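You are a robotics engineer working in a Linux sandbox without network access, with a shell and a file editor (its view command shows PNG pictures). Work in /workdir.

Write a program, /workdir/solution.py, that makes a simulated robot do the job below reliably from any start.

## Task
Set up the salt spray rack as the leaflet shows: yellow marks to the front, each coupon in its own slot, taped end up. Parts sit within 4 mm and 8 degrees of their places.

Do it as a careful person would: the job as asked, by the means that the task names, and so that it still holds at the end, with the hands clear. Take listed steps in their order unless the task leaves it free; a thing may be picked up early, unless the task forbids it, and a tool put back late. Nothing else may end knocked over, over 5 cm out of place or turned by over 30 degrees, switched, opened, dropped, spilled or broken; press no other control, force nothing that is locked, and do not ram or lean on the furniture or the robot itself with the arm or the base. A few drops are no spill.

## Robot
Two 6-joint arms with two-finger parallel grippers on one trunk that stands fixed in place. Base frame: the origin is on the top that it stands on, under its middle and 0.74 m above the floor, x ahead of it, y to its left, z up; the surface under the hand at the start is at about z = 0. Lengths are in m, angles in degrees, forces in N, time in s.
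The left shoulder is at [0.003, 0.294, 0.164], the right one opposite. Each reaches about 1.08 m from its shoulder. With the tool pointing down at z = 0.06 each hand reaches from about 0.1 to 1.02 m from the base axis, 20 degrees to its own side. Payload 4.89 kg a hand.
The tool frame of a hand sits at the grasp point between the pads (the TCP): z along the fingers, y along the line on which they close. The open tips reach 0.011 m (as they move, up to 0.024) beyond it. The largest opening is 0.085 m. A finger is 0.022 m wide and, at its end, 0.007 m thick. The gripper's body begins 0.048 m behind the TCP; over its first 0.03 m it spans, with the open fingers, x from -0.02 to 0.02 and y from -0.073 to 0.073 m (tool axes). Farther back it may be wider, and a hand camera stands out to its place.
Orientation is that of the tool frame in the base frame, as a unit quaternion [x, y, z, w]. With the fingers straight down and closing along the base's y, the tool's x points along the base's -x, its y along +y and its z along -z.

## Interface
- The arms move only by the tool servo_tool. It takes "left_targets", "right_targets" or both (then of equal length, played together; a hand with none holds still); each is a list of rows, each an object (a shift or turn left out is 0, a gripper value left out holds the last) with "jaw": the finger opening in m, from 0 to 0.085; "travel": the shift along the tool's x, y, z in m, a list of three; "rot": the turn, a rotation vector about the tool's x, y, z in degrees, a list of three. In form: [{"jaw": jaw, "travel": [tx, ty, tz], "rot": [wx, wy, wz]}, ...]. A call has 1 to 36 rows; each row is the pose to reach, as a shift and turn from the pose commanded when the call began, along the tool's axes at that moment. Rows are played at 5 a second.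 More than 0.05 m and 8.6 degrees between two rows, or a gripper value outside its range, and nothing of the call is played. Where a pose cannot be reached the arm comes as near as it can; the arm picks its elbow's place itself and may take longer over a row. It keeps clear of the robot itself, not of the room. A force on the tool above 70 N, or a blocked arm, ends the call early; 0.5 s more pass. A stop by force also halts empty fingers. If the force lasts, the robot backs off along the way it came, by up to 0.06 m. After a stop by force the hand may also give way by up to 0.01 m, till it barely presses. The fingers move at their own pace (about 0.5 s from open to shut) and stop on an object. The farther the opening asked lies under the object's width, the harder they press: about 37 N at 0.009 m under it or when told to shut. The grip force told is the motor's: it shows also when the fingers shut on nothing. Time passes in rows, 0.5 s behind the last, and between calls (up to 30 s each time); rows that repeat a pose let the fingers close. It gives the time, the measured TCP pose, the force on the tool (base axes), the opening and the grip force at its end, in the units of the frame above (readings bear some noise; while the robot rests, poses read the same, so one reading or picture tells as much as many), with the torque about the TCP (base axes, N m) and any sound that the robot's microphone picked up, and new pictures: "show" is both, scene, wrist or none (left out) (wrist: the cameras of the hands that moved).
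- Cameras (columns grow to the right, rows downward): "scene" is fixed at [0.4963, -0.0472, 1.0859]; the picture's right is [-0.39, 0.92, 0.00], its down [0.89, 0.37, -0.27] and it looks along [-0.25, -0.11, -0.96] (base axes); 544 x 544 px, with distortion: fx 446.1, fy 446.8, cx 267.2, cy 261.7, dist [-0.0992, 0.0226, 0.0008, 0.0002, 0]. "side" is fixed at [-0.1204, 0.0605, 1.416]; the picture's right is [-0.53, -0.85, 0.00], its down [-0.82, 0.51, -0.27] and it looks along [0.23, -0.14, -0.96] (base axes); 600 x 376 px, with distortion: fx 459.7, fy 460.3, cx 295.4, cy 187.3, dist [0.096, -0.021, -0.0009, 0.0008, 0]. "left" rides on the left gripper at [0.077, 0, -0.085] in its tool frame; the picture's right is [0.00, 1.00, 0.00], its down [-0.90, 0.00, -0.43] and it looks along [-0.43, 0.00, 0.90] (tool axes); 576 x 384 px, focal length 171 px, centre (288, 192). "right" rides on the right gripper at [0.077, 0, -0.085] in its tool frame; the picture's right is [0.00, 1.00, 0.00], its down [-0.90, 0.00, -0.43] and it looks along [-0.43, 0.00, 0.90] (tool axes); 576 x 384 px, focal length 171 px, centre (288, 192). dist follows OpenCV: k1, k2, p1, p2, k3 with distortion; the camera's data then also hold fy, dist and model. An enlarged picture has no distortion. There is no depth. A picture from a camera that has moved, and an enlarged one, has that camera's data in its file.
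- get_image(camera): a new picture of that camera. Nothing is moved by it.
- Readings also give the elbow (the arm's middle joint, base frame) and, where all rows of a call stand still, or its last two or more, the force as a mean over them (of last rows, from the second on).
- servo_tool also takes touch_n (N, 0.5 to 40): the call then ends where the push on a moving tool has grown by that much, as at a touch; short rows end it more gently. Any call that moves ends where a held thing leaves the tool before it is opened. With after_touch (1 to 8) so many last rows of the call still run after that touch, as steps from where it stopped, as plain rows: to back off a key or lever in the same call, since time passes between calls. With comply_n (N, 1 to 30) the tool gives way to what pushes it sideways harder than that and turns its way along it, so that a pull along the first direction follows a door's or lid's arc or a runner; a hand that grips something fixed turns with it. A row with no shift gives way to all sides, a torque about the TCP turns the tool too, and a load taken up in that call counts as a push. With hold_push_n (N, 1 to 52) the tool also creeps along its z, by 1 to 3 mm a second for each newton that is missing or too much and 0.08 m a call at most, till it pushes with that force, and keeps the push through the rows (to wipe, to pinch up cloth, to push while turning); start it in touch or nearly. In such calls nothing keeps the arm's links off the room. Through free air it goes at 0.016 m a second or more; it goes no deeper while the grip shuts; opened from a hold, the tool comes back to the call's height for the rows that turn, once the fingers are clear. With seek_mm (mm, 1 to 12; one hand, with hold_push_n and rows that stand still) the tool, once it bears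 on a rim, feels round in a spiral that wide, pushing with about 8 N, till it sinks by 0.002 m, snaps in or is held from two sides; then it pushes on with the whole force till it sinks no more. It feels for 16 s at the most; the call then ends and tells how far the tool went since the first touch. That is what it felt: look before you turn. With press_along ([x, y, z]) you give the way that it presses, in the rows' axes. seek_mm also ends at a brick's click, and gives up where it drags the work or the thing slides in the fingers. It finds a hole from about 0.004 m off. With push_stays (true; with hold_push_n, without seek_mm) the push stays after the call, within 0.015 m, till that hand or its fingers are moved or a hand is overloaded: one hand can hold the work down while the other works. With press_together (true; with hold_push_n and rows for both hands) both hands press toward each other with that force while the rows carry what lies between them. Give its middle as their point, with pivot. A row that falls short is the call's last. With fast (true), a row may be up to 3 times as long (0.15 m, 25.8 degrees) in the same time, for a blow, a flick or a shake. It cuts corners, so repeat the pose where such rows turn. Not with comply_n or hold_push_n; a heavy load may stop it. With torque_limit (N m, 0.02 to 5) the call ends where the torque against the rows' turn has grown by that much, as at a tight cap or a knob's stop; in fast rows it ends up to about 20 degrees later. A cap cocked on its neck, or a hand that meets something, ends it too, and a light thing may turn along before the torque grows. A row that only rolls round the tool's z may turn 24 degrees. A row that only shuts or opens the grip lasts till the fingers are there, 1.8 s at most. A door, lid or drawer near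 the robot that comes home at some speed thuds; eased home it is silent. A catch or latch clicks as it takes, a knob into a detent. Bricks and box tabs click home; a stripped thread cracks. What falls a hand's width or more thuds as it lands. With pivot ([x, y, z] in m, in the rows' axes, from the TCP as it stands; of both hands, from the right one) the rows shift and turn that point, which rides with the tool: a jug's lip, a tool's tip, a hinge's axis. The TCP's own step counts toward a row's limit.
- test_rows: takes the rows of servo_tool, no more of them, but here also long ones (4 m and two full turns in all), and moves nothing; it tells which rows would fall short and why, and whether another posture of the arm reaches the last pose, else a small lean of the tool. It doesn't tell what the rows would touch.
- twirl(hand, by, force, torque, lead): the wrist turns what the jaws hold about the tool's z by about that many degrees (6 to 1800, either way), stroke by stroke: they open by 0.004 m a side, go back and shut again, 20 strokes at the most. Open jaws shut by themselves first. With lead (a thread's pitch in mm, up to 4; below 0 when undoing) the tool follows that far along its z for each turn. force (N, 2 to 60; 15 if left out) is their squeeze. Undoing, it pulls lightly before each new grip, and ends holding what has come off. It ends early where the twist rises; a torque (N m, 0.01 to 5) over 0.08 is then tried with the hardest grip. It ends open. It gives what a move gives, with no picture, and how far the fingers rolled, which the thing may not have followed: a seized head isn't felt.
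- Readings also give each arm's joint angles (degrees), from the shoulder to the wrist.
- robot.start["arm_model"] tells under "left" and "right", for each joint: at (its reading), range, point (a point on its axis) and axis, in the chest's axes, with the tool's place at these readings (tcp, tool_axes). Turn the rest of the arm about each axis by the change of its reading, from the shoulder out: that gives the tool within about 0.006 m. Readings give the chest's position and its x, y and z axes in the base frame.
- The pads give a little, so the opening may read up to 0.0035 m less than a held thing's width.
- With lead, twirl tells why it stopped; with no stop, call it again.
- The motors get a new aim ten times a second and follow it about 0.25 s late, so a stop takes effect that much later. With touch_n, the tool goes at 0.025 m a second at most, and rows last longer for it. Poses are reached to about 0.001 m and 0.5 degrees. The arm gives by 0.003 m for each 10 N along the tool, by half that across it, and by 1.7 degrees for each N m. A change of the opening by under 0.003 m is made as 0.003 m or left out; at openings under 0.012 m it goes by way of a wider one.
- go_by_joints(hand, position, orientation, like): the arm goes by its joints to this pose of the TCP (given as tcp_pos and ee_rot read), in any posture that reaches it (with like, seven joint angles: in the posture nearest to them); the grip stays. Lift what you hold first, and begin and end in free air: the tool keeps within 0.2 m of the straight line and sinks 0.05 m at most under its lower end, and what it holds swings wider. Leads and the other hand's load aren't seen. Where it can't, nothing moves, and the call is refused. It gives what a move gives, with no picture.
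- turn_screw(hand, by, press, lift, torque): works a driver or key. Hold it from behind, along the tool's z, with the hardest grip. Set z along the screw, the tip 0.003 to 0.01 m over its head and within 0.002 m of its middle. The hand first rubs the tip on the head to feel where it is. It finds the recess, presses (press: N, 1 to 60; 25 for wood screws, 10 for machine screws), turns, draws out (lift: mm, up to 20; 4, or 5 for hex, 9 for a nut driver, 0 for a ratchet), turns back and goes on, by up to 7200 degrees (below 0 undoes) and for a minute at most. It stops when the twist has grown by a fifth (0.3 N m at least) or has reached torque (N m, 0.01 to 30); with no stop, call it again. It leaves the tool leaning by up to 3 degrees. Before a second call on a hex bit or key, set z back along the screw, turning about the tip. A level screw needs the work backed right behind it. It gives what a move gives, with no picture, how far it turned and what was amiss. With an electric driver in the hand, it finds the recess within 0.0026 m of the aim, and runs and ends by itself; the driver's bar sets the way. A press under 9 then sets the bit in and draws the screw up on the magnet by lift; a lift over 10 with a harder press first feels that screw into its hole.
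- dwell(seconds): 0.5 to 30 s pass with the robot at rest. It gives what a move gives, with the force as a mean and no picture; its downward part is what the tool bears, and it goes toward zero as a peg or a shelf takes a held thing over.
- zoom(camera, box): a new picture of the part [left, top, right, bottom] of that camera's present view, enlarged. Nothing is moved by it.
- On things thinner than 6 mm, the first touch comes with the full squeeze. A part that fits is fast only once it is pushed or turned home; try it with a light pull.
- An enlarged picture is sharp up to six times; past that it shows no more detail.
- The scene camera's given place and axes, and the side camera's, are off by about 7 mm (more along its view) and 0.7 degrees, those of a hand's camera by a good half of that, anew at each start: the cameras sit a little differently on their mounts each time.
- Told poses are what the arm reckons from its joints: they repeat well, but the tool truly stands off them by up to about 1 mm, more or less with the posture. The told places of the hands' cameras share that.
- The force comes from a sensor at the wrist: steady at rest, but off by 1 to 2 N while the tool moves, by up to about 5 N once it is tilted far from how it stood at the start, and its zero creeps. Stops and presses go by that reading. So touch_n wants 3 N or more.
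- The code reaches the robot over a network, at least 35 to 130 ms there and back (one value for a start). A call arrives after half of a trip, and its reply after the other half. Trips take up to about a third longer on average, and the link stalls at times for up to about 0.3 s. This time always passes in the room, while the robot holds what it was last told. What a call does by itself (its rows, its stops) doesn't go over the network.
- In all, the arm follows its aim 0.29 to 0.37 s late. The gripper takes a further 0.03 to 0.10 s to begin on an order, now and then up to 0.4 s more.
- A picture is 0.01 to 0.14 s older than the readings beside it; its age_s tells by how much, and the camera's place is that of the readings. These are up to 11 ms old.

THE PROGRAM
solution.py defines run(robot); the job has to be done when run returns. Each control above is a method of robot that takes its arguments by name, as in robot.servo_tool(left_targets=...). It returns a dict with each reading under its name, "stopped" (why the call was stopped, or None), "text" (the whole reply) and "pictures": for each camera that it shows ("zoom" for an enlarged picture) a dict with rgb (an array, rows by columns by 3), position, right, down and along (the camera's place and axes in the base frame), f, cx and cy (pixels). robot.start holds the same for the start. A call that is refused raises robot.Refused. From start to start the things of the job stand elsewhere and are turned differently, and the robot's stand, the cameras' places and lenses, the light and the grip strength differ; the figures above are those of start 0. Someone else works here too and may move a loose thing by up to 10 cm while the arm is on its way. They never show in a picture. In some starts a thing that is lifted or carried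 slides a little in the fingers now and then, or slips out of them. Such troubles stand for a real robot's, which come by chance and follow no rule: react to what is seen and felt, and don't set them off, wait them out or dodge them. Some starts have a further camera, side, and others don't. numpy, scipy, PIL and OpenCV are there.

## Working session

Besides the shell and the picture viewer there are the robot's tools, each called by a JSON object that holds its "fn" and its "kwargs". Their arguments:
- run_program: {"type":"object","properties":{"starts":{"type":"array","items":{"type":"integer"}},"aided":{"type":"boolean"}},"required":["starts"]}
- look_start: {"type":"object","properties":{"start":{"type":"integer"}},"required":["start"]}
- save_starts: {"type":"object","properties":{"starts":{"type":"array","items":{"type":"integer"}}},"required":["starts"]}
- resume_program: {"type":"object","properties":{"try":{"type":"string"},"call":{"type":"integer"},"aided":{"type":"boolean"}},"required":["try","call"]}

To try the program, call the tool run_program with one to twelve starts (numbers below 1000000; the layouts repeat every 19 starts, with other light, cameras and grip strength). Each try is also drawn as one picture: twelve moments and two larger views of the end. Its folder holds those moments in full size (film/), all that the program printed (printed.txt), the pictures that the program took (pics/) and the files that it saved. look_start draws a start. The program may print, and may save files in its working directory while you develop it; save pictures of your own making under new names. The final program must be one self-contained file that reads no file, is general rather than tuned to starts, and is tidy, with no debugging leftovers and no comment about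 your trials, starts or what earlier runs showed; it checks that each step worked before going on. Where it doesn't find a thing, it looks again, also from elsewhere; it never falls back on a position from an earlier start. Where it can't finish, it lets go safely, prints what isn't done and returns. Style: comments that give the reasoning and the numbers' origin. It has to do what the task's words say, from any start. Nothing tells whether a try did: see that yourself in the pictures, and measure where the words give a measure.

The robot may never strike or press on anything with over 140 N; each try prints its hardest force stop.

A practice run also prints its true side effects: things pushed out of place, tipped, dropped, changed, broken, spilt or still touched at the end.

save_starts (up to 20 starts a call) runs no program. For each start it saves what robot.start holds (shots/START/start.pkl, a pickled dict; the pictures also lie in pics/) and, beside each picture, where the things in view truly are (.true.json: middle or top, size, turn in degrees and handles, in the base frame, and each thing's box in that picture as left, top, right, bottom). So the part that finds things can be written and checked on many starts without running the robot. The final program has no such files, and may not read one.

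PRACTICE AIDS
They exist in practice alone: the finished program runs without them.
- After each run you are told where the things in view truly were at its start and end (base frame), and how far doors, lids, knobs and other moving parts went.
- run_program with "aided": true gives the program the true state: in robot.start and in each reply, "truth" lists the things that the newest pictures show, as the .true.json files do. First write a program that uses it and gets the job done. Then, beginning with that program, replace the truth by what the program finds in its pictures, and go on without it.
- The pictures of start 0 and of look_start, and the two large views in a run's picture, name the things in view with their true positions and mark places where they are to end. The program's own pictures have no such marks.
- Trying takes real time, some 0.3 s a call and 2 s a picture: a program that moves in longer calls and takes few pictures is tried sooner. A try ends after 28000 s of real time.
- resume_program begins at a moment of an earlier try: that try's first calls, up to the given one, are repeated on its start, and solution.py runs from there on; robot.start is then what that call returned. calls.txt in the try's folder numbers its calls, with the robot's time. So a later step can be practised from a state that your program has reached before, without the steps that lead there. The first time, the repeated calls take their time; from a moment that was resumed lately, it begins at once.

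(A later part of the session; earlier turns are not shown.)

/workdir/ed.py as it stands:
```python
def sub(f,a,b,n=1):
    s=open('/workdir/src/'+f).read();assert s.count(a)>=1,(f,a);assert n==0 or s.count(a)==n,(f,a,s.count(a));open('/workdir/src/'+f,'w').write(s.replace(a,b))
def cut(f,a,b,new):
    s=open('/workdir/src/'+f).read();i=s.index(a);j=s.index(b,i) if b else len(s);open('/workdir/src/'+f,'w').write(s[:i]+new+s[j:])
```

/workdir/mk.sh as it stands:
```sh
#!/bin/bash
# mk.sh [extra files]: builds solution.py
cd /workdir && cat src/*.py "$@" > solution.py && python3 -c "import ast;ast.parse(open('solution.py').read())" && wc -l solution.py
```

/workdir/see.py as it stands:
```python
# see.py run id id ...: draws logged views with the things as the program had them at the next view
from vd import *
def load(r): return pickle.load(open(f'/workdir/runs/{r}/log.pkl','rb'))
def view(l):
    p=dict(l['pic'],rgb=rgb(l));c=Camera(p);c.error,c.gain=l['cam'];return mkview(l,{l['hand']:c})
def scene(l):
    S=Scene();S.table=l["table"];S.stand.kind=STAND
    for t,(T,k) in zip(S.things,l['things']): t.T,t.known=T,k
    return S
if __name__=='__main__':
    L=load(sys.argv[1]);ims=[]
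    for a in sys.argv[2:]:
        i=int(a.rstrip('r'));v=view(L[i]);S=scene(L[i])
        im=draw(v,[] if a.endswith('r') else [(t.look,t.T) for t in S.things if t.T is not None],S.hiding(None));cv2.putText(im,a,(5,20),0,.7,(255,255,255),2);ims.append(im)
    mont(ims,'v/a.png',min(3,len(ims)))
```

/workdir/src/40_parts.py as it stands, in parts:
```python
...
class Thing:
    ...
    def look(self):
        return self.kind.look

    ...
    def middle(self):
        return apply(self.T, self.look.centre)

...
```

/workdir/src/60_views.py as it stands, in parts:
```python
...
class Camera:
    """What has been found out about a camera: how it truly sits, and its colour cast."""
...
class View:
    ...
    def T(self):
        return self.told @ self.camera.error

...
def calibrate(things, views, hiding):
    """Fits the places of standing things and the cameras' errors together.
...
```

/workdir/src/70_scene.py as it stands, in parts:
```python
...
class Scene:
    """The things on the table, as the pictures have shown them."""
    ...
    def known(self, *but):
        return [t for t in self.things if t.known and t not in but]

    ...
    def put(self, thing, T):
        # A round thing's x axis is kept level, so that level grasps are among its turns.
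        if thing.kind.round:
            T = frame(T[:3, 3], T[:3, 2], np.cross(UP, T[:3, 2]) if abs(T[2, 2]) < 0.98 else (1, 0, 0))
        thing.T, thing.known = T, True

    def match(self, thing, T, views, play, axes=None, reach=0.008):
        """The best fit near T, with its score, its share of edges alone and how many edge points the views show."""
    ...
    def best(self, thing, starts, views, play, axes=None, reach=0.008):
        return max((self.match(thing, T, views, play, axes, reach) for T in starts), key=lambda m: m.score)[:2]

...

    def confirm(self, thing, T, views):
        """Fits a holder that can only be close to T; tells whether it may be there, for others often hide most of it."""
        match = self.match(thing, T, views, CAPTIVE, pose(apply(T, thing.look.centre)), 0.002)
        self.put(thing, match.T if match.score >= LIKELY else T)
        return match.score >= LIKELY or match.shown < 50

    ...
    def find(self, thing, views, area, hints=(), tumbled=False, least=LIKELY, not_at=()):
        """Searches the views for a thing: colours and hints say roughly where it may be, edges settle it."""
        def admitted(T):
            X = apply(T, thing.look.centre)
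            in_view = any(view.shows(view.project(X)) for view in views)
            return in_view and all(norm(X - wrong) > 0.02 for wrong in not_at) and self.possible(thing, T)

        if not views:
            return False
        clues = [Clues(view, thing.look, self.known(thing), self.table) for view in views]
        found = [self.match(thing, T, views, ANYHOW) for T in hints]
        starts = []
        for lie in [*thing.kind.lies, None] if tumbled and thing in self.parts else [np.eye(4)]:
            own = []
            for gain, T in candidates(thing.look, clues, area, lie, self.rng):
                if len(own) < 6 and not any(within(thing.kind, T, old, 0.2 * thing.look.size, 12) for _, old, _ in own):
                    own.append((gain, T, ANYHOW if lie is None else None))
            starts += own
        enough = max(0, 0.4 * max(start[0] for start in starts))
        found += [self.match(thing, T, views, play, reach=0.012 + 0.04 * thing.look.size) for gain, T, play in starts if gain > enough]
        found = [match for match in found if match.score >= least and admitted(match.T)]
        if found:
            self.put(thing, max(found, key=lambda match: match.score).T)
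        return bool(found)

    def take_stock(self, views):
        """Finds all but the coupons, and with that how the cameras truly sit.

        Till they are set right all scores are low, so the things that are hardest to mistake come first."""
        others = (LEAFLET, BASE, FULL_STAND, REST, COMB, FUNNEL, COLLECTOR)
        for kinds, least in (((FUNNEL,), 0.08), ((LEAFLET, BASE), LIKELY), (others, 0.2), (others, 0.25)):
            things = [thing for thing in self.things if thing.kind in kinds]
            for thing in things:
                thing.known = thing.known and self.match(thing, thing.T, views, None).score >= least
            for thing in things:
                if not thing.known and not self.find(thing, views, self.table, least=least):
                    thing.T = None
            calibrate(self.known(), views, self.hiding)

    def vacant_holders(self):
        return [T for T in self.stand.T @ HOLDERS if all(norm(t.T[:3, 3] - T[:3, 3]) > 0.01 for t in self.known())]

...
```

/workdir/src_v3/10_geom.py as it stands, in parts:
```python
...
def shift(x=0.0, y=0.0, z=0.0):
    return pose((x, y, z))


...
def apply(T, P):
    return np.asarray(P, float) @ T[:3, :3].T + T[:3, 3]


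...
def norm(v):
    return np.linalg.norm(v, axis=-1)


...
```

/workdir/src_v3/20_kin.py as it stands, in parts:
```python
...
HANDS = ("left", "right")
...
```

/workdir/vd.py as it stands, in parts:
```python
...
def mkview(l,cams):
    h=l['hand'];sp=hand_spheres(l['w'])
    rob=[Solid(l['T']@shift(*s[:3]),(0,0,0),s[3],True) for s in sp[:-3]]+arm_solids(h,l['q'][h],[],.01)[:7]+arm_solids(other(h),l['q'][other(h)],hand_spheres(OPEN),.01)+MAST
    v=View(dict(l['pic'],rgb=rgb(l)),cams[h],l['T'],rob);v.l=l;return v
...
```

```bash
cd /workdir; cat src/40_parts.py src/50_arms.py; cat lf.py | head -40
```

```text
# ------------------------------------------------------------------ the things
# Sizes were measured in close pictures. Each thing's frame has its origin in the
# middle of its foot and z up; the front of base and comb (yellow mark) is -y.
PLAY = 0.01  # the jaws open this much wider than what they are to hold
ALL_ROUND = range(-165, 181, 15)
ACROSS = [turn("z", 90), turn("z", -90)]
# Leaning by about 40 degrees, the hand's camera sees a long part end on, which tells little.
END_ON = range(25, 55)


class Grasp:
    """The tool's pose in a part's frame, for pads that reach `depth` past the origin of F.

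    The jaws close along F's y. `pitch` leans the hand about that line, away from
    F's z. To `skim` is to go on down until the fingertips touch what the part lies on."""

    def __init__(self, F, width, pitch, depth, cost=0.0, skim=False):
        self.T = F @ turn("y", pitch) @ DOWN @ shift(z=depth - tip_reach(width))
        self.width, self.cost, self.skim = width, cost + abs(pitch) / 30, skim

    def suits(self, solids):
        """Whether the open hand can come in without meeting the part itself."""
        path = np.array([self.T @ shift(z=-d) for d in (0, 0.01, 0.02, 0.04)])
        return clearance(solids, *carried(path, hand_spheres(min(self.width + PLAY, OPEN)))).min() > 0.002


def corner_grasp(F, width, pitch, cost=0.0, skim=False):
    """A grasp that puts the pads' lowest corner level with F's origin (they are 22 mm wide)."""
    p = np.radians(pitch)
    return Grasp(F @ shift(z=0.004 * np.cos(p) + 0.011 * abs(np.sin(p))), width, pitch, 0.004, cost, skim)


def shy_grasps(z, width):
    """Grasps of an upright part, z up, with the pads drawn back from its far side, for where that has no room."""
    return [Grasp(shift(0, np.sign(pitch) * back, z) @ ACROSS[0], width, pitch, 0.008, cost + 2 * (pitch in END_ON))
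            for back, cost in ((0.004, 2), (0.007, 3)) for pitch in range(-50, 51, 10) if pitch]


class Kind:
    """`spheres` are its shape while it is carried, `alike` the turns about z that leave
    it the same, `rests` the ways in which it can be put down, and `falls` others that it may fall into."""

    def __init__(self, name, look, solids=None, spheres=(), grasps=(), alike=(0,), rests=(), falls=()):
        self.name, self.look, self.solids = name, look, solids or look.solids
        self.spheres, self.grasps = np.array(spheres), [grasp for grasp in grasps if grasp.suits(self.solids)]
        self.alike = np.array([turn("z", a) for a in alike])
        self.round = len(alike) > 2
        self.rests = [shift(z=-apply(T, look.corners)[:, 2].min()) @ T for T in rests]
        self.lies = [*rests, *falls]


class Thing:
    """T is where it was last seen; unless `known`, it may be somewhere else by now."""

    def __init__(self, kind):
        self.kind, self.name = kind, kind.name
        self.T, self.known = None, False

    @property
    def look(self):
        return self.kind.look

    def solids(self):
        return [s.moved(self.T) for s in self.kind.solids]

    def middle(self):
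        return apply(self.T, self.look.centre)

    def points(self):
        return apply(self.T, self.look.spot[:40])


def painted(paint, *solids):
    return [Block(s, paint) for s in solids]


POCKET_X, SOCKET_X, PLATE_Z = 0.044, 0.125, 0.018
_POCKETS = [box(x - 0.0335, x + 0.0335, -0.0545, 0.0545, 0.016, 0.025) for x in (-POCKET_X, POCKET_X)]
_SOCKETS = [drum(0.0215, 0.016, 0.034, x) for x in (-SOCKET_X, SOCKET_X)]
# The plate's edges are rounded, so its outline is a little smaller than the plate.
BASE = Kind("base", Look(0.008, *painted("grey", box(-0.1546, 0.1546, -0.0646, 0.0646, 0, 0.0172), *_POCKETS, *_SOCKETS),
                         *painted("grey", *[drum(0.0168, 0.0341, 0.0341, x) for x in (-SOCKET_X, SOCKET_X)]),
                         Block(box(-0.1505, 0.1505, -0.0634, -0.0576, 0.0183, 0.0183), "yellow")),
            [box(-0.155, 0.155, -0.065, 0.065, 0, PLATE_Z), *_POCKETS, *_SOCKETS])
HOLDERS, HOLDER_DEPTH = [shift(x, y, 0.004) for x in (-0.082, 0, 0.082) for y in (-0.034, 0.034)], 0.016
STAND = Kind("stand", Look(0.008, *painted("beige", box(-0.115, 0.115, -0.05, 0.05, 0, 0.004), *[
    box(-0.0312, 0.0312, -0.0073, 0.0073, -0.001, 0.0158).moved(T) for T in HOLDERS])))
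REST = Kind("rest", Look(0.006, Block(box(-0.065, 0.065, -0.022, 0.022, 0, 0.034), "beige")))
# The leaflet leans back by 30 degrees over its foot plate and prop.
_SHEET = shift(0, -0.0965, 0.003) @ turn("x", -30)
LEAFLET = Kind("leaflet", Look(0.012, Block(box(-0.21, 0.21, 0, 0.002, 0, 0.3).moved(_SHEET), "white")),
               [box(-0.21, 0.21, 0, 0.05, 0, 0.3, 0.001).moved(_SHEET),
                box(-0.21, 0.21, -0.097, 0.097, 0, 0.004, 0.001), box(-0.21, 0.21, 0.02, 0.097, 0, 0.2, 0.001)])

# A comb is held across its width, the pads 3.5 mm over the pocket's rim. The other grasps
# are for one that has tumbled, which is stood on its end and then taken anew.
COMB = Kind(
    "comb",
    Look(0.004, Block(box(-0.029, 0.029, -0.05, 0.05, 0, 0.026), "white"),
         Block(box(-0.02, 0.02, -0.048, -0.04, 0.0263, 0.0263), "yellow"),
         *painted("shade", *[box(-0.0256, 0.0256, y, y + 0.0073, 0.026, 0.026) for y in (-0.03, 0, 0.03)])),
    spheres=[(x, y, 0.013, 0.015) for x in (-0.017, 0.017) for y in (-0.038, -0.013, 0.013, 0.038)],
    grasps=[corner_grasp(shift(0, y, 0.0105) @ F, 0.058, pitch, abs(y) / 0.015)
            for y in (0, -0.015, 0.015, -0.03, 0.03) for F in ACROSS for pitch in range(-45, 46, 15)]
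    + [Grasp(shift(0, y, 0.013) @ F, 0.058, pitch, 0.004, 3)
       for y in (-0.03, 0.03) for F in ACROSS for pitch in ALL_ROUND if abs(pitch) >= 45]
    + [Grasp(shift(0, y, 0.013) @ turn("x", a), 0.026, pitch, 0.01, 5)
       for y in (-0.025, 0.025) for a in (-90, 90) for pitch in ALL_ROUND],
    rests=[turn("x", a) for a in (0, 90, -90)], falls=[turn("y", a) for a in (90, -90, 180)])

# A coupon is held by its edges, else by the tape, so that its test faces stay clean.
# One that lies flat is skimmed off by its edges or its ends.
_COUPON_GRASPS = (
    [Grasp(shift(z=z) @ ACROSS[0], 0.05, pitch, depth, cost + 2 * (pitch in END_ON))
     for z, depth, cost in ((0.059, 0.014, 0), (0.067, 0.008, 1)) for pitch in range(-80, 81, 10)]
    + shy_grasps(0.062, 0.05)
    + [Grasp(shift(z=z) @ ACROSS[0], 0.05, pitch, 0.005, cost + 2 * (pitch in END_ON))
       for z, cost in ((0.058, 3), (0.038, 4), (0.016, 5)) for pitch in ALL_ROUND if abs(pitch) >= 45]
    + [Grasp(shift(x, 0, 0.067), 0.0035, pitch, 0.008, 4 + abs(x) / 0.012)
       for x in (0, -0.014, 0.014) for pitch in range(-60, 61, 15)]
    + [corner_grasp(shift(0, -0.002, z) @ turn("x", 90) @ F, 0.05, pitch, cost, True)
       for z, cost in ((0.056, 4), (0.038, 5), (0.018, 7)) for F in ACROSS for pitch in range(-45, 46, 15)]
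    + [corner_grasp(shift(x, -0.002, 0.0375) @ turn("x", 90) @ turn("z", a), 0.075, pitch, 8, True)
       for x in (0, -0.015, 0.015) for a in (0, 180) for pitch in (-30, 0, 30)])
COUPONS = [Kind(
    paint,
    Look(0.004, Block(box(-0.02485, 0.02485, -0.0015, 0.0015, 0, 0.067), paint),
         Block(box(-0.0251, 0.0251, -0.00176, 0.00176, 0.066, 0.0752), "tape")),
    [box(-0.025, 0.025, -0.0015, 0.0015, 0, 0.075)],
    [(x, 0, z, 0.005) for x in (-0.021, -0.007, 0.007, 0.021) for z in (0.004, 0.02, 0.037, 0.054, 0.071)],
    _COUPON_GRASPS, (0, 180), [turn("x", 90)], [np.eye(4)]) for paint in FINISHES]
# The stand as it is first seen, with a coupon of some finish in each holder.
FULL_STAND = Kind("stand", Look(0.008, *STAND.look.blocks, *[
    Block(block.solid.moved(T), paint) for T in HOLDERS for block, paint in zip(COUPONS[0].look.blocks, ("finish", "tape"))]),
    [box(-0.115, 0.115, -0.05, 0.05, 0, 0.079, 0.005)])

COLLECTOR = Kind(
    "collector", Look(0.004, Block(drum(0.016, 0, 0.0674), "clear"), Block(drum(0.0156, 0.0673, 0.0744), "cap")),
    [drum(0.016, 0, 0.075)], [(0, 0, z, 0.018) for z in (0.014, 0.03, 0.046, 0.062)],
    [Grasp(shift(z=0.058), 0.032, pitch, 0.014, pitch in END_ON) for pitch in range(-45, 46, 15)]
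    + shy_grasps(0.062, 0.032)
    + [Grasp(shift(z=z), 0.032, pitch, 0.007, cost + (pitch in END_ON))
       for z, cost in ((0.056, 1), (0.038, 2), (0.016, 3)) for pitch in ALL_ROUND],
    range(0, 360, 15), [np.eye(4), turn("x", 90)], [turn("x", 180)])

# A funnel is held by the band under its rim, or by the spout if it lies mouth down.
# Lying on band and spout, its axis is 68 degrees from upright.
FUNNEL = Kind(
    "funnel",
    Look(0.004, Block(drum(0.028, 0.03, 0.06), "orange", foot=0.006),
         *painted("orange", drum(0.028, 0.06, 0.072), drum(0.009, 0.0265, 0.03), drum(0.005, 0, 0.029))),
    [drum(0.028, 0.057, 0.072), drum(0.023, 0.049, 0.057), drum(0.017, 0.04, 0.049),
     drum(0.011, 0.027, 0.04), drum(0.005, 0, 0.03)],
    [(0, 0, 0.005, 0.006), (0, 0, 0.022, 0.01), (0, 0, 0.058, 0.031)],
    [Grasp(shift(z=0.066), 0.056, pitch, 0.012) for pitch in ALL_ROUND]
    + [Grasp(shift(z=0.012), 0.01, pitch, 0.003, 4) for pitch in ALL_ROUND if abs(pitch) >= 60],
    range(0, 360, 15), [turn("x", 68)], [np.eye(4), turn("x", 180)])
# One that has rolled against something is taken by its wall, with a finger in the mouth. The wall is
# 3 mm thick, and its curve keeps a flat pad 3 mm farther off.
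FUNNEL.grasps += [corner_grasp(shift(0, y, 0.0625), 0.006, pitch, 6) for y in (-0.025, 0.025) for pitch in range(-30, 31, 15)]


# ------------------------------------------------------------------ moving the arms
class Trouble(Exception):
    """A step did not go as planned; the caller looks again and tries anew."""


class Short(Trouble):
    """The robot's own guard has held an arm back."""


class Arms:
    """The robot's latest readings, and poses turned into rows of servo_tool."""

    def __init__(self, robot):
        self.robot, self.state = robot, dict(robot.start)

    def call(self, name, **arguments):
        try:
            reply = getattr(self.robot, name)(**arguments)
        except self.robot.Refused as refusal:
            raise Trouble(f"a call was refused ({refusal})") from None
        self.state.update(reply)
        return reply

    def tool(self, hand):
        R = Rotation.from_quat(self.state[hand + "_ee_rot"]).as_matrix()
        return pose(self.state[hand + "_tcp_pos"], R)

    def joints(self, hand):
        return np.delete(np.array(self.state[hand + "_joint angles"], float), 2)

    def jaw(self, hand):
        return float(np.clip(self.state[hand + "_gripper_width"], 0, OPEN))

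    def follow(self, hand, poses, step, rest=0, touch=None):
        """Plays a path of closely spaced poses; tells whether it ended early at a touch of so many N.

        Rows are picked from it as far apart as `step` (m) and the turn that goes
        with it (8 degrees for 45 mm) allow; `rest` rows let the arm come to rest."""
        poses = np.asarray(poses)
        while len(poses):
            D = inv(self.tool(hand)) @ poses
            moves = np.hstack([D[:, :3, 3], Rotation.from_matrix(D[:, :3, :3]).as_rotvec(degrees=True)])
            picked, last = [], np.zeros(6)
            for i, move in enumerate(moves):
                ahead = moves[min(i + 1, len(moves) - 1)] - last
                if i == len(moves) - 1 or max(norm(ahead[:3]), norm(ahead[3:]) * 0.045 / 8) > step:
                    picked.append(i)
                    last = move
                    if len(picked) == 36 - rest or norm(move[3:]) > 150:
                        break
            aim, poses = poses[picked[-1]], poses[picked[-1] + 1:]
            picked += picked[-1:] * (0 if len(poses) else rest)
            rows = [{"travel": moves[i, :3].tolist(), "rot": moves[i, 3:].tolist()} for i in picked]
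            options = {"touch_n": touch} if touch else {}
            stopped = self.call("servo_tool", **{hand + "_targets": rows}, **options)["stopped"]
            if stopped and "as was asked" in stopped:
                return True
            if stopped:
                raise Trouble(stopped)
            if gap(self.tool(hand), aim)[0] > 0.012:
                raise Short(f"the {hand} arm fell short")
        return False

    def line(self, hand, T, step=0.03, rest=0, touch=None):
        now = self.tool(hand)
        far, turned = gap(now, T)
        n = int(4 * max(far, turned * 0.045 / 8) / step) + 1
        return self.follow(hand, [between(now, T, (i + 1) / n) for i in range(n)], step, rest, touch)

    def settle(self, hand, T):
        """Goes straight to T and takes out what the move left over."""
        for _ in range(3):
            far, turned = gap(self.tool(hand), T)
            if far > 0.0004 or turned > 0.2:
                self.line(hand, T, 0.012, rest=2)

    def set_jaw(self, hand, jaw):
        self.call("servo_tool", **{hand + "_targets": [{"jaw": float(np.clip(jaw, 0, OPEN))}] * 2})
from see import *
def surveyviews(r):
    L=load(r);n=int(open(f'runs/{r}/log.txt').read().split('find -> leaflet')[1].split(']')[0].split(',')[-1])+1
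    cams={}
    for l in L[:n]:
        p=dict(l['pic'],rgb=rgb(l));c=cams.setdefault(l['hand'],Camera(p));c.gain=l['cam'][1]
    return L,[mkview(dict(l),{l['hand']:(lambda c:(setattr(c,'gain',l['cam'][1]),c)[1])(cams[l['hand']])}) for l in L[:n]]
if __name__=='__main__':
    L,V=surveyviews('016_start2');S=Scene();S.table=table_extent(V);print(S.table)
    T=flat(.549,.081,-94)@shift(*-LEAFLET.look.centre*[1,1,0])
    for i,v in enumerate(V):
        f,s=colours(LEAFLET.look,T,v,[]);uv=v.project(apply(T,LEAFLET.look.spot));c=colour(v.at(v.rgb,uv))
        if f.sum()>3: print(i,f.sum().round(),(f@s/f.sum()).round(2),np.percentile(c[f>0],[30,50,70],axis=0).round(2).tolist(),np.round(agreement(LEAFLET.look,T,[v],[]),2))
    print(S.match(S.leaflet,T,V,STANDING,reach=.012))
    cl=[Clues(v,LEAFLET.look,[],S.table) for v in V];C=candidates(LEAFLET.look,cl,S.table,True,S.rng)
    for c in [T,*C[:8]]: print(apply(c,LEAFLET.look.centre).round(3),round(yaw_of(c)),sum(k.gain(c[None],200) for k in cl))
    mont([draw(V[i],[(LEAFLET.look,T)]) for i in (0,2,4,7,8,13)],'v/a.png',3)
```

```bash
cd /workdir; export OMP_NUM_THREADS=1; grep -m3 -n "leaflet" runs/021_start23/log.txt | cut -c1-250; cat > lf2.py <<'EOF'
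from see import *
import re
def survey(r):
    L=load(r);t=open(f'runs/{r}/log.txt').read()
    n=int(t.split('find -> leaflet')[1].split(']')[0].split(',')[-1])+1
    # first picture after the survey holds the calibrated state
    k=next(i for i,l in enumerate(L) if l['things'][-1][0] is not None)
    cams={}
    for h in HANDS:
        l=next(l for l in L[k:] if l['hand']==h);p=dict(l['pic'],rgb=rgb(l));c=Camera(p);c.error,c.gain=l['cam'];cams[h]=c
    V=[mkview(l,cams) for l in L[:n]];C=[mkview(l,cams) for l in L[n:k]]
    tr=L[0]['truth'].get('leaflet') or next(l['truth']['leaflet'] for l in L if l['truth'].get('leaflet'))
    return L,V,C,scene(L[k]),tr[0]
if __name__=='__main__':
  for r in sys.argv[1:]:
    L,V,C,S,tr=survey(r);t=S.leaflet
    def e(T): return ((apply(T,t.look.centre)-tr['centre'])@T[:3,:3]*1e3).round(0)
    print(r,len(V),len(C),e(t.T))
    for d in np.arange(-.09,.091,.015):
        t0=time.time();m=S.match(t,t.T@shift(d),V,None,reach=.012);print('  ',round(d*1e3),e(m.T),round(m.score,3),round(m.edges,3),round(m.shown),round(time.time()-t0,1))
EOF
python3 lf2.py 021_start23 020_start28 018_start15 018_start4
```

```text
4:  48.7   find -> leaflet True 0.15 [0, 1, 2, 3, 4, 5, 6, 7, 8, 9, 10, 11] [596, 118, 130] tilt 0 yaw -83 ERR [-21.8   7.2  -2.6] true tilt 0 yaw -92 
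6:  48.7   find -> leaflet True 0.57 [0, 1, 2, 3, 4, 5, 6, 7, 8, 9, 10, 11] [599, 175, 130] tilt 0 yaw -92 ERR [-18.8  64.5  -2.6] true tilt 0 yaw -92 
20:          leaflet True [600, 169, 130] tilt 0 yaw -92 ERR [-17.8  58.4  -2.6] true tilt 0 yaw -92
021_start23 12 15 [-58. -20.  -3.]
   -90 [-144.  -21.   -3.] 0.247 0.318 531 0.2
   -75 [-134.  -21.   -3.] 0.235 0.295 529 0.2
   -60 [-115.  -21.   -3.] 0.218 0.274 527 0.2
   -45 [-107.  -21.   -3.] 0.239 0.301 513 0.2
   -30 [-83. -21.  -3.] 0.267 0.326 500 0.2
   -15 [-72. -21.  -3.] 0.269 0.326 497 0.2
   0 [-58. -21.  -3.] 0.298 0.338 505 0.2
   15 [-34. -21.  -3.] 0.316 0.357 516 0.3
   30 [-34. -21.  -3.] 0.314 0.355 514 0.3
   45 [ -7. -20.  -3.] 0.42 0.46 520 0.3
   60 [  1. -22.  -3.] 0.507 0.553 527 0.3
   75 [  4. -20.  -3.] 0.461 0.516 517 0.3
   90 [ 36. -21.  -3.] 0.281 0.333 509 0.3
020_start28 13 17 [ 65. -22.  -3.]
   -90 [-12. -22.  -3.] 0.418 0.462 492 0.2
   -75 [  0. -22.  -3.] 0.557 0.607 502 0.2
   -60 [  0. -22.  -3.] 0.557 0.608 502 0.2
   -45 [ 11. -22.  -3.] 0.361 0.406 509 0.2
   -30 [ 38. -22.  -3.] 0.291 0.36 509 0.2
   -15 [ 51. -22.  -3.] 0.296 0.359 514 0.2
   0 [ 59. -22.  -3.] 0.288 0.346 514 0.2
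   15 [ 76. -22.  -3.] 0.267 0.343 527 0.2
   30 [ 95. -22.  -3.] 0.238 0.318 547 0.2
   45 [107. -22.  -3.] 0.222 0.308 557 0.3
   60 [126. -22.  -3.] 0.208 0.287 534 0.3
   75 [141. -22.  -3.] 0.231 0.324 515 0.3
   90 [146. -22.  -3.] 0.226 0.323 511 0.2
018_start15 12 20 [-36. -19.  -3.]
   -90 [-138.  -22.   -3.] 0.201 0.262 439 0.2
   -75 [-100.  -22.   -3.] 0.22 0.268 439 0.2
   -60 [-100.  -19.   -3.] 0.225 0.27 439 0.2
   -45 [-83. -22.  -3.] 0.226 0.281 434 0.2
   -30 [-72. -22.  -3.] 0.238 0.287 433 0.2
   -15 [-52. -20.  -3.] 0.275 0.312 434 0.2
   0 [-36. -19.  -3.] 0.286 0.324 448 0.2
   15 [-12. -20.  -3.] 0.321 0.35 461 0.2
   30 [  0. -22.  -3.] 0.546 0.603 463 0.2
   45 [  0. -22.  -3.] 0.546 0.603 463 0.2
   60 [ 11. -20.  -3.] 0.372 0.414 463 0.2
   75 [ 44. -21.  -3.] 0.25 0.315 481 0.3
   90 [ 54. -21.  -3.] 0.25 0.307 483 0.3
018_start4 13 15 [-34. -20.  -3.]
   -90 [-140.  -21.   -3.] 0.276 0.347 576 0.3
   -75 [-108.  -21.   -3.] 0.271 0.332 576 0.3
   -60 [-101.  -21.   -3.] 0.29 0.347 562 0.3
   -45 [-73. -21.  -3.] 0.299 0.355 567 0.3
   -30 [-65. -21.  -3.] 0.32 0.37 569 0.3
   -15 [-50. -21.  -3.] 0.326 0.375 569 0.3
   0 [-35. -21.  -3.] 0.334 0.378 572 0.3
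   15 [-12. -21.  -3.] 0.352 0.386 573 0.2
   30 [ -0. -22.  -3.] 0.536 0.587 576 0.2
   45 [ -0. -22.  -3.] 0.536 0.587 576 0.3
   60 [ 10. -20.  -3.] 0.36 0.415 566 0.3
   75 [ 43. -20.  -3.] 0.284 0.351 569 0.3
   90 [ 54. -20.  -3.] 0.291 0.348 578 0.3
```

```bash
cd /workdir; grep -n "leaflet" runs/021_start23/log.txt | cut -c1-220 | head -30; cat runs/021_start23/printed.txt | head
```

```text
4:  48.7   find -> leaflet True 0.15 [0, 1, 2, 3, 4, 5, 6, 7, 8, 9, 10, 11] [596, 118, 130] tilt 0 yaw -83 ERR [-21.8   7.2  -2.6] true tilt 0 yaw -92 
6:  48.7   find -> leaflet True 0.57 [0, 1, 2, 3, 4, 5, 6, 7, 8, 9, 10, 11] [599, 175, 130] tilt 0 yaw -92 ERR [-18.8  64.5  -2.6] true tilt 0 yaw -92 
20:          leaflet True [600, 169, 130] tilt 0 yaw -92 ERR [-17.8  58.4  -2.6] true tilt 0 yaw -92
77: 468.4    GONE ['leaflet'] [54, 55, 56]
102: 617.7  search leaflet call 260
103: 617.7   find -> leaflet False 0.00 []  
104: 692.7   find -> leaflet True 0.18 [81, 82, 83, 84, 85, 86, 87, 88, 89, 90, 91, 92, 93, 94, 95] [613, 112, 130] tilt 0 yaw -83 [2s]
105: 692.7   inspect leaflet
106: 727.3    GONE ['leaflet'] [96, 97, 98]
107: 727.3    find -> leaflet True 0.34 [96, 97, 98] [616, 109, 130] tilt 0 yaw -87 ERR [-21.2   0.8  -2.6] true tilt 0 yaw -88 
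108: 727.3    refit -> leaflet ok 0.38 [96, 97, 98] [616, 109, 130] tilt 0 yaw -87 ERR [-21.2   0.8  -2.6] true tilt 0 yaw -88 
Trouble: there is no way to the funnel.
The rack is set up.
```

```bash
cd /workdir; sed -n 60,112p runs/021_start23/log.txt | cut -c1-200; export OMP_NUM_THREADS=1; python3 - <<'EOF'
from see import *
L=load('021_start23')
last=None
for i,l in enumerate(L):
    t=l['truth'].get('leaflet')
    if t:
        k=(tuple(np.round(t[0]['centre'],3)),round(t[0]['yaw'],1))
        if k!=last: print(i,l['call'],l['hand'],k);last=k
        lasti=i
    if 35<i<66: print('   ',i,l['call'],l['hand'],bool(t),l['T'][:3,3].round(3))
EOF
```

```text
 363.6  search -> True [454, -28, 17] tilt 69 yaw 12 ERR [-0.8  0.6  0.1] true tilt 69 yaw 135 [4s]
 363.6  inspect funnel
 377.3   find -> funnel True 0.48 [42, 43, 44] [454, -28, 17] tilt 69 yaw 12 ERR [-0.9  0.8  0.2] true tilt 69 yaw 135 
 377.3   refit -> funnel ok 0.48 [42, 43, 44] [454, -28, 17] tilt 69 yaw 12 ERR [-0.9  0.8  0.2] true tilt 69 yaw 135 
 377.3  inspect -> True [454, -28, 17] tilt 69 yaw 12 ERR [-0.9  0.8  0.2] true tilt 69 yaw 135 
 377.3  shove -> SHOVE funnel left cost 2.1 by [  7.8 -37.2   0. ] lean 0 [4s]
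 410.6  SHOVED to [460, -58, 17] tilt 69 yaw 12 ERR [-3.7 -6.6  0.2] true tilt 69 yaw 141
 410.6  search comb call 154
 426.8   find -> comb True 0.67 [45, 46, 47] [197, -174, 13] tilt 180 yaw -152 ERR [-1.1  1.1  0.2] true tilt 0 yaw -152 
 426.8   inspect comb
 439.9    find -> comb True 0.76 [48, 49, 50] [197, -174, 13] tilt 180 yaw -152 ERR [-1.2  0.9  0.2] true tilt 0 yaw -152 
 439.9    refit -> comb ok 0.67 [48, 49, 50] [197, -174, 13] tilt 0 yaw -152 ERR [-1.2  0.9  0.4] true tilt 0 yaw -152 
 439.9   inspect -> True [197, -174, 13] tilt 0 yaw -152 ERR [-1.2  0.9  0.4] true tilt 0 yaw -152 
 439.9  search -> True [197, -174, 13] tilt 0 yaw -152 ERR [-1.2  0.9  0.4] true tilt 0 yaw -152 [4s]
 439.9  search funnel call 168
 450.3   find -> funnel True 0.54 [51, 52, 53] [463, -50, 18] tilt 70 yaw 19 ERR [-1.5  0.7  1.4] true tilt 69 yaw 141 [3s]
 450.3   inspect funnel
 468.4    GONE ['leaflet'] [54, 55, 56]
 468.4    find -> funnel True 0.47 [54, 55, 56] [462, -51, 18] tilt 69 yaw 19 ERR [-1.6  0.4  0.5] true tilt 69 yaw 141 
 468.4    refit -> funnel ok 0.46 [54, 55, 56] [462, -51, 17] tilt 69 yaw 19 ERR [-1.6  0.4  0.5] true tilt 69 yaw 141 
 468.4   inspect -> True [462, -51, 17] tilt 69 yaw 19 ERR [-1.6  0.4  0.5] true tilt 69 yaw 141 [2s]
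 468.4  search -> True [462, -51, 17] tilt 69 yaw 19 ERR [-1.6  0.4  0.5] true tilt 69 yaw 141 [5s]
 468.4  search collector call 184
 468.4   find -> collector False 0.00 []  
 478.1   drive -> NO ROUTE right [  60.2    0.    25.1   25.1   90.2 -129.2] [ -15.   -40.    90.    50.    90.  -129.2] [3s]
 478.1   drive -> NO ROUTE right [  60.2    0.    25.1   25.1   90.2 -129.2] [   0.   -40.    90.    50.    90.  -129.2] [3s]
 559.4   find -> collector True 0.39 [57, 58, 59, 60, 61, 62, 63, 64, 65, 66, 67, 68, 69, 70, 71, 72] [270, -42, 37] tilt 0 yaw 0 ERR [-1.6  0.1 -0.8] true tilt 0 yaw 165 [8s]
 559.4   inspect collector
 559.4   inspect -> True [270, -42, 37] tilt 0 yaw 0 ERR [-1.6  0.1 -0.8] true tilt 0 yaw 165 
 559.4  search -> True [270, -42, 37] tilt 0 yaw 0 ERR [-1.6  0.1 -0.8] true tilt 0 yaw 165 [16s]
 559.4  pick comb right cost 2.2 g2 w58 lean 15/15  call 227
 576.1   refit -> comb ok 0.78 [74] [461, -336, 13] tilt 0 yaw -108 ERR [ 0.2 -0.  -0.1] true tilt 0 yaw -108 
 588.8   refit -> comb ok 0.71 [74, 75] [461, -336, 13] tilt 0 yaw -108 ERR [ 0.3 -0.1 -0.4] true tilt 0 yaw -108 
 593.3   held 0.64 [76]  [-0.  0.  0.] [ 0.  0. -0.]  [ 0.5  0.6 -0. ] true tilt 0 yaw -108
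 593.3  put comb  call 244
 602.0   held 0.64 [77]  [-0.  0.  0.] [0. 0. 0.]  [ 0.6  0.  -0.4] true tilt 0 yaw -89
 602.0   refit -> base ok 0.53 [77, 78] [284, 155, 17] tilt 0 yaw -89 ERR [-0.6  0.8  0. ] true tilt 0 yaw -89 
 607.4   held 0.66 [79]  [ 0. -0. -0.] [ 0. -0.  0.]  [ 0.8 -0.2 -0.5] true tilt 1 yaw -89
 614.3   insert True short by 6.4 call 257
 617.7   refit -> comb ok 0.70 [80] [284, 111, 31] tilt 0 yaw -89 ERR [-0.6 -0.1  0. ] true tilt 0 yaw -89 
 617.7   judge True [-0.4  0.2 -0.1] 0.2
 617.7  put -> filled 
 617.7  search leaflet call 260
 617.7   find -> leaflet False 0.00 []  
 692.7   find -> leaflet True 0.18 [81, 82, 83, 84, 85, 86, 87, 88, 89, 90, 91, 92, 93, 94, 95] [613, 112, 130] tilt 0 yaw -83 [2s]
 692.7   inspect leaflet
 727.3    GONE ['leaflet'] [96, 97, 98]
 727.3    find -> leaflet True 0.34 [96, 97, 98] [616, 109, 130] tilt 0 yaw -87 ERR [-21.2   0.8  -2.6] true tilt 0 yaw -88 
 727.3    refit -> leaflet ok 0.38 [96, 97, 98] [616, 109, 130] tilt 0 yaw -87 ERR [-21.2   0.8  -2.6] true tilt 0 yaw -88 
 727.3   inspect -> True [616, 109, 130] tilt 0 yaw -87 ERR [-21.2   0.8  -2.6] true tilt 0 yaw -88 
 727.3  search -> True [616, 109, 130] tilt 0 yaw -87 ERR [-21.2   0.8  -2.6] true tilt 0 yaw -88 [7s]
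 727.3  pick comb left cost 2.0 g3 w58 lean 0/0  call 309
 737.3   refit -> comb ok 0.77 [100] [197, -174, 13] tilt 0 yaw -152 ERR [-0.9  1.1  0.2] true tilt 0 yaw -152 
0 3 left ((np.float64(0.618), np.float64(0.111), np.float64(0.133)), -92.0)
    36 128 right True [ 0.548 -0.028  0.259]
    37 130 right True [ 0.526 -0.171  0.228]
    38 132 right True [ 0.365 -0.006  0.264]
    39 134 right True [ 0.446 -0.028  0.167]
    40 136 right True [ 0.47  -0.048  0.168]
    41 139 right True [0.481 0.007 0.162]
    42 141 right True [ 0.493 -0.     0.16 ]
    43 143 right True [ 0.477 -0.029  0.167]
    44 145 right True [ 0.496 -0.067  0.161]
    45 157 left True [ 0.273 -0.12   0.262]
    46 159 left False [ 0.169 -0.161  0.278]
    47 162 left False [ 0.206 -0.208  0.277]
    48 164 left False [ 0.202 -0.198  0.167]
    49 166 left False [ 0.189 -0.151  0.166]
    50 168 left True [ 0.251 -0.14   0.158]
    51 170 left True [ 0.387 -0.056  0.268]
    52 172 left True [ 0.343 -0.153  0.228]
    53 174 left True [ 0.551 -0.054  0.264]
54 178 left ((np.float64(0.637), np.float64(0.108), np.float64(0.133)), -88.0)
    54 178 left True [ 0.518 -0.067  0.161]
    55 182 left True [ 0.49  -0.127  0.15 ]
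    56 184 left True [ 0.482 -0.011  0.162]
    57 188 left False [ 0.136 -0.145  0.338]
    58 195 left False [ 0.206 -0.081  0.453]
    59 197 left False [0.222 0.219 0.387]
    60 199 left True [0.558 0.338 0.333]
    61 201 left False [0.384 0.508 0.441]
    62 204 left False [0.22  0.477 0.483]
    63 207 left True [0.368 0.198 0.426]
    64 209 left True [0.357 0.179 0.326]
    65 211 left False [0.52  0.361 0.444]
```

```bash
cd /workdir; export OMP_NUM_THREADS=1; python3 - <<'EOF'
from ed import *
sub('70_scene.py','''    def confirm(self, thing, T, views):''','''    def line_up(self, thing, views):
        """Long edges fit as well when slid along themselves, so a thing that stands is also tried to either side."""
        if thing not in self.parts:
            starts = [thing.T @ shift(share * thing.look.size) for share in np.linspace(-0.4, 0.4, 15)]
            self.put(thing, self.best(thing, starts, views, None, reach=0.012)[1])

    def confirm(self, thing, T, views):''')
sub('70_scene.py','''            self.put(thing, max(found, key=lambda match: match.score).T)
''','''            self.put(thing, max(found, key=lambda match: match.score).T)
            self.line_up(thing, views)
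''')
sub('70_scene.py','''            calibrate(self.known(), views, self.hiding)
''','''            calibrate(self.known(), views, self.hiding)
        for thing in self.known():
            self.line_up(thing, views)
''')
EOF
cat > lf3.py <<'EOF'
from lf2 import *
for r in sys.argv[1:]:
    try: L,V,C,S0,tr=survey(r)
    except Exception as x: print(r,'skip',x); continue
    for v in V: v.camera.error=np.eye(4)
    S=Scene();S.table=S0.table;t0=time.time();S.take_stock(V)
    truth={}
    for l in L[:len(V)]:
        for k,x in l['truth'].items(): truth.setdefault(k,[]).extend(x)
    out=[]
    for t in S.things[:10]:
        if not t.known: out.append(t.name+' LOST');continue
        if t.name not in truth: continue
        x=min(truth[t.name],key=lambda x:norm(np.array(x['centre'])-t.middle()))
        d=((t.middle()-x['centre'])@t.T[:3,:3]*1e3)[:2]+((0,21.5) if t.name=='leaflet' else 0)
        out.append(f"{t.name[:4]} {norm(d):.1f}")
    print(r,f'{time.time()-t0:.0f}s',' '.join(out),flush=True)
EOF
(python3 lf3.py 021_start23 020_start28 018_start15 018_start4 $(cd runs; ls -d 020_* | grep -v start28) > o1.txt 2>&1 &  python3 lf3.py $(cd runs; ls -d 018_* 021_*| grep -v -e start15 -e 'start4$' -e start23) > o2.txt 2>&1; wait); cat o1.txt o2.txt
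```

```text
Still running in the background as job /tmp/bash_jobs.1000/7f1109e260b2 (pid 8843).
```

```bash
cd /workdir; cat o1.txt o2.txt
```

```text
021_start23 64s leaf 1.1 base 1.2 stan 0.7 rest 0.8 comb 0.8 comb 1.4 funn 0.5 funn 1.8 coll 0.9 coll 1.8
020_start28 63s leaf 0.9 base 0.9 stan 1.4 rest 0.6 comb 1.4 comb 0.5 funn 0.7 funn 1.0 coll 1.7 coll 0.5
018_start15 59s leaf 0.9 base 1.5 stan 1.1 rest 0.6 comb 0.9 comb 0.7 funn 0.9 funn 1.4 coll 2.0 coll 1.1
018_start4 63s leaf 0.3 base 0.5 stan 0.2 rest 0.5 comb 1.0 comb 0.1 funn 0.4 funn 1.4 coll 0.9 coll 0.2
020_start19 55s leaf 0.6 base 1.1 stan 1.3 rest 1.4 comb 1.6 comb 2.0 funn 1.1 funnel LOST coll 1.3 coll 1.6
020_start21 50s leaf 1.1 base 0.6 stan 1.5 rest 0.7 comb 0.9 comb 0.1 funn 1.3 funn 0.5 coll 1.3 coll 0.8
020_start33 52s leaf 0.3 base 1.5 stan 0.7 rest 0.7 comb 0.8 comb 1.0 funn 1.3 funn 0.6 coll 0.9 coll 0.8
020_start35 48s leaf 1.7 base 0.6 stan 1.5 rest 1.0 comb 0.9 comb 1.5 funn 1.5 funn 2.0 coll 1.9 coll 1.5
020_start36 59s leaf 0.3 base 1.4 stan 1.2 rest 1.1 comb 1.0 comb 1.0 funn 2.3 funn 1.5 coll 0.3 coll 1.5
018_start1 58s leaf 1.7 base 1.6 stan 2.0 rest 1.3 comb 1.8 comb 1.8 funn 1.4 funn 1.6 coll 1.2 coll 1.5
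018_start10 58s leaf 1.7 base 1.1 stan 1.0 rest 1.2 comb 1.3 comb 1.2 funn 1.5 funn 0.8 coll 0.6 coll 0.9
018_start11 61s leaf 0.3 base 0.6 stan 0.8 rest 0.2 comb 0.6 comb 0.5 funn 0.4 funn 0.2 coll 0.1 coll 0.9
018_start13 60s leaf 0.5 base 1.2 stan 1.2 rest 0.5 comb 1.1 comb 0.8 funn 0.9 funn 0.4 coll 0.7 coll 0.7
018_start18 63s leaf 0.9 base 0.9 stan 1.8 rest 1.3 comb 1.2 comb 0.7 funn 1.5 funn 2.3 coll 2.0 coll 1.8
018_start3 58s leaf 1.8 base 0.6 stan 1.7 rest 1.0 comb 0.9 comb 0.6 funn 0.3 funn 0.9 coll 0.7 coll 0.7
018_start5 58s leaf 0.9 base 1.7 stan 1.5 rest 1.0 comb 1.5 comb 2.2 funn 1.4 funn 0.9 coll 0.9 coll 2.1
018_start7 53s leaf 0.9 base 0.4 stan 0.7 rest 0.4 comb 1.5 comb 0.9 funn 1.1 funn 1.2 coll 1.3 coll 0.7
018_start9 61s leaf 0.7 base 0.4 stan 0.9 rest 0.1 comb 0.7 comb 0.2 funn 0.3 funn 0.6 coll 1.1 coll 0.9
021_start24 66s leaf 3.1 base 0.3 stan 0.9 rest 0.7 comb 0.3 comb 0.5 funn 1.1 funn 0.5 coll 0.9 coll 1.2
021_start25 45s leaf 0.6 base 1.1 stan 1.4 rest 0.7 comb 0.5 comb 1.1 funn 1.6 funn 0.9 coll 1.8 coll 1.4
021_start29 60s leaf 1.3 base 1.3 stan 0.6 rest 2.0 comb 1.3 comb 1.9 funn 0.7 funn 0.4 coll 1.2 coll 1.0
021_start36 61s leaf 0.4 base 1.4 stan 0.9 rest 1.2 comb 1.0 comb 1.1 funn 2.3 funn 1.6 coll 0.3 coll 1.5
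```

{"fn": "save_starts", "kwargs": {"starts": [1000,2345,9999,31337,77777,123456,250001,500003,654321,777001,888888,999999]}}

```text
shots/1000: start.pkl, pics/000_scene.true.json, pics/000_right.true.json, pics/000_left.true.json, pics/000_side.true.json
shots/2345: start.pkl, pics/000_scene.true.json, pics/000_right.true.json, pics/000_left.true.json, pics/000_side.true.json
shots/9999: start.pkl, pics/000_scene.true.json, pics/000_right.true.json, pics/000_left.true.json, pics/000_side.true.json
shots/31337: start.pkl, pics/000_scene.true.json, pics/000_right.true.json, pics/000_left.true.json, pics/000_side.true.json
shots/77777: start.pkl, pics/000_scene.true.json, pics/000_right.true.json, pics/000_left.true.json, pics/000_side.true.json
shots/123456: start.pkl, pics/000_scene.true.json, pics/000_right.true.json, pics/000_left.true.json, pics/000_side.true.json
shots/250001: start.pkl, pics/000_scene.true.json, pics/000_right.true.json, pics/000_left.true.json, pics/000_side.true.json
shots/500003: start.pkl, pics/000_scene.true.json, pics/000_right.true.json, pics/000_left.true.json, pics/000_side.true.json
shots/654321: start.pkl, pics/000_scene.true.json, pics/000_right.true.json, pics/000_left.true.json, pics/000_side.true.json
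shots/777001: start.pkl, pics/000_scene.true.json, pics/000_right.true.json, pics/000_left.true.json, pics/000_side.true.json
shots/888888: start.pkl, pics/000_scene.true.json, pics/000_right.true.json, pics/000_left.true.json, pics/000_side.true.json
shots/999999: start.pkl, pics/000_scene.true.json, pics/000_right.true.json, pics/000_left.true.json, pics/000_side.true.json
```

```bash
cd /workdir; ./mk.sh devtail.py; cat mont.py | head -20; cat an.sh
```

```text
2386 solution.py
import sys
from PIL import Image
def mont(files,out,cols=3,scale=1.0):
    ims=[Image.open(f).convert('RGB') if isinstance(f,str) else Image.fromarray(f) for f in files]
    if scale!=1: ims=[i.resize((int(i.width*scale),int(i.height*scale)),Image.LANCZOS) for i in ims]
    w=max(i.width for i in ims);h=max(i.height for i in ims)
    W=Image.new('RGB',(w*min(cols,len(ims)),h*((len(ims)+cols-1)//cols)))
    for j,i in enumerate(ims): W.paste(i,((j%cols)*w,(j//cols)*h))
    W.save(out)
if __name__=='__main__':
    mont(sys.argv[4:],sys.argv[1],int(sys.argv[2]),float(sys.argv[3]))
#!/bin/bash
# an.sh RUN...: the unusual lines of logs
for r in "$@"; do echo "== $r"; grep -E "TROUBLE|STOP|HEARD|GONE|SLID|NOT |FAILED|REPLAN|DETOUR|ASIDE|TOUCH|NO ROUTE|search |witness|judge False|END|Error|insert (False|True short by (1[0-9]|[2-9][0-9]))" runs/$r/log.txt | sed 's/\[[0-9]*, [0-9]*, [0-9]*, [0-9]*, [0-9]*[0-9, ]*\]/[..]/; s/  */ /g' | cut -c1-${W:-125}; done
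```

```bash
cd /workdir; python3 mont.py v/a.png 4 0.75 $(for s in 1000 2345 9999 31337 77777 123456 250001 500003 654321 777001 888888 999999; do echo shots/$s/pics/000_scene.png; done); python3 - <<'EOF'
import json
for s in (1000,2345,9999,31337,77777,123456,250001,500003,654321,777001,888888,999999):
    t=json.load(open(f'/workdir/shots/{s}/pics/000_scene.true.json'))
    t=t if isinstance(t,list) else t.get('things',t)
    print(s,s%19,sorted((x['name'][:14],tuple(round(v*1000) for v in x['size'])) for x in t if any(k in x['name'] for k in ('leaflet','base','funnel'))) )
EOF
```

```text
1000 12 [('fog funnel', (56, 55, 72)), ('fog funnel', (56, 55, 72)), ('funnel rest', (130, 44, 34)), ('leaflet', (420, 193, 265)), ('salt rack base', (310, 130, 34))]
2345 8 [('fog funnel', (56, 55, 72)), ('fog funnel', (56, 55, 72)), ('funnel rest', (130, 44, 34)), ('leaflet', (420, 193, 265)), ('salt rack base', (310, 130, 34))]
9999 5 [('fog funnel', (56, 55, 72)), ('fog funnel', (56, 55, 72)), ('funnel rest', (130, 44, 34)), ('leaflet', (420, 193, 265)), ('salt rack base', (310, 130, 34))]
31337 6 [('fog funnel', (56, 55, 72)), ('fog funnel', (56, 55, 72)), ('funnel rest', (130, 44, 34)), ('leaflet', (420, 193, 265)), ('salt rack base', (310, 130, 34))]
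77777 10 [('fog funnel', (56, 55, 72)), ('fog funnel', (56, 55, 72)), ('funnel rest', (130, 44, 34)), ('leaflet', (420, 193, 265)), ('salt rack base', (310, 130, 34))]
123456 13 [('fog funnel', (56, 55, 72)), ('fog funnel', (56, 55, 72)), ('funnel rest', (130, 44, 34)), ('leaflet', (420, 193, 265)), ('salt rack base', (310, 130, 34))]
250001 18 [('fog funnel', (56, 55, 72)), ('fog funnel', (56, 55, 72)), ('funnel rest', (130, 44, 34)), ('leaflet', (420, 193, 265)), ('salt rack base', (310, 130, 34))]
500003 18 [('fog funnel', (56, 55, 72)), ('fog funnel', (56, 55, 72)), ('funnel rest', (130, 44, 34)), ('leaflet', (420, 193, 265)), ('salt rack base', (310, 130, 34))]
654321 18 [('fog funnel', (56, 55, 72)), ('fog funnel', (56, 55, 72)), ('funnel rest', (130, 44, 34)), ('leaflet', (420, 193, 265)), ('salt rack base', (310, 130, 34))]
777001 15 [('fog funnel', (56, 55, 72)), ('fog funnel', (56, 55, 72)), ('funnel rest', (130, 44, 34)), ('leaflet', (420, 193, 265)), ('salt rack base', (310, 130, 34))]
888888 11 [('fog funnel', (56, 55, 72)), ('fog funnel', (56, 55, 72)), ('funnel rest', (130, 44, 34)), ('leaflet', (420, 193, 265)), ('salt rack base', (310, 130, 34))]
999999 10 [('fog funnel', (56, 55, 72)), ('fog funnel', (56, 55, 72)), ('funnel rest', (130, 44, 34)), ('leaflet', (420, 193, 265)), ('salt rack base', (310, 130, 34))]
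```

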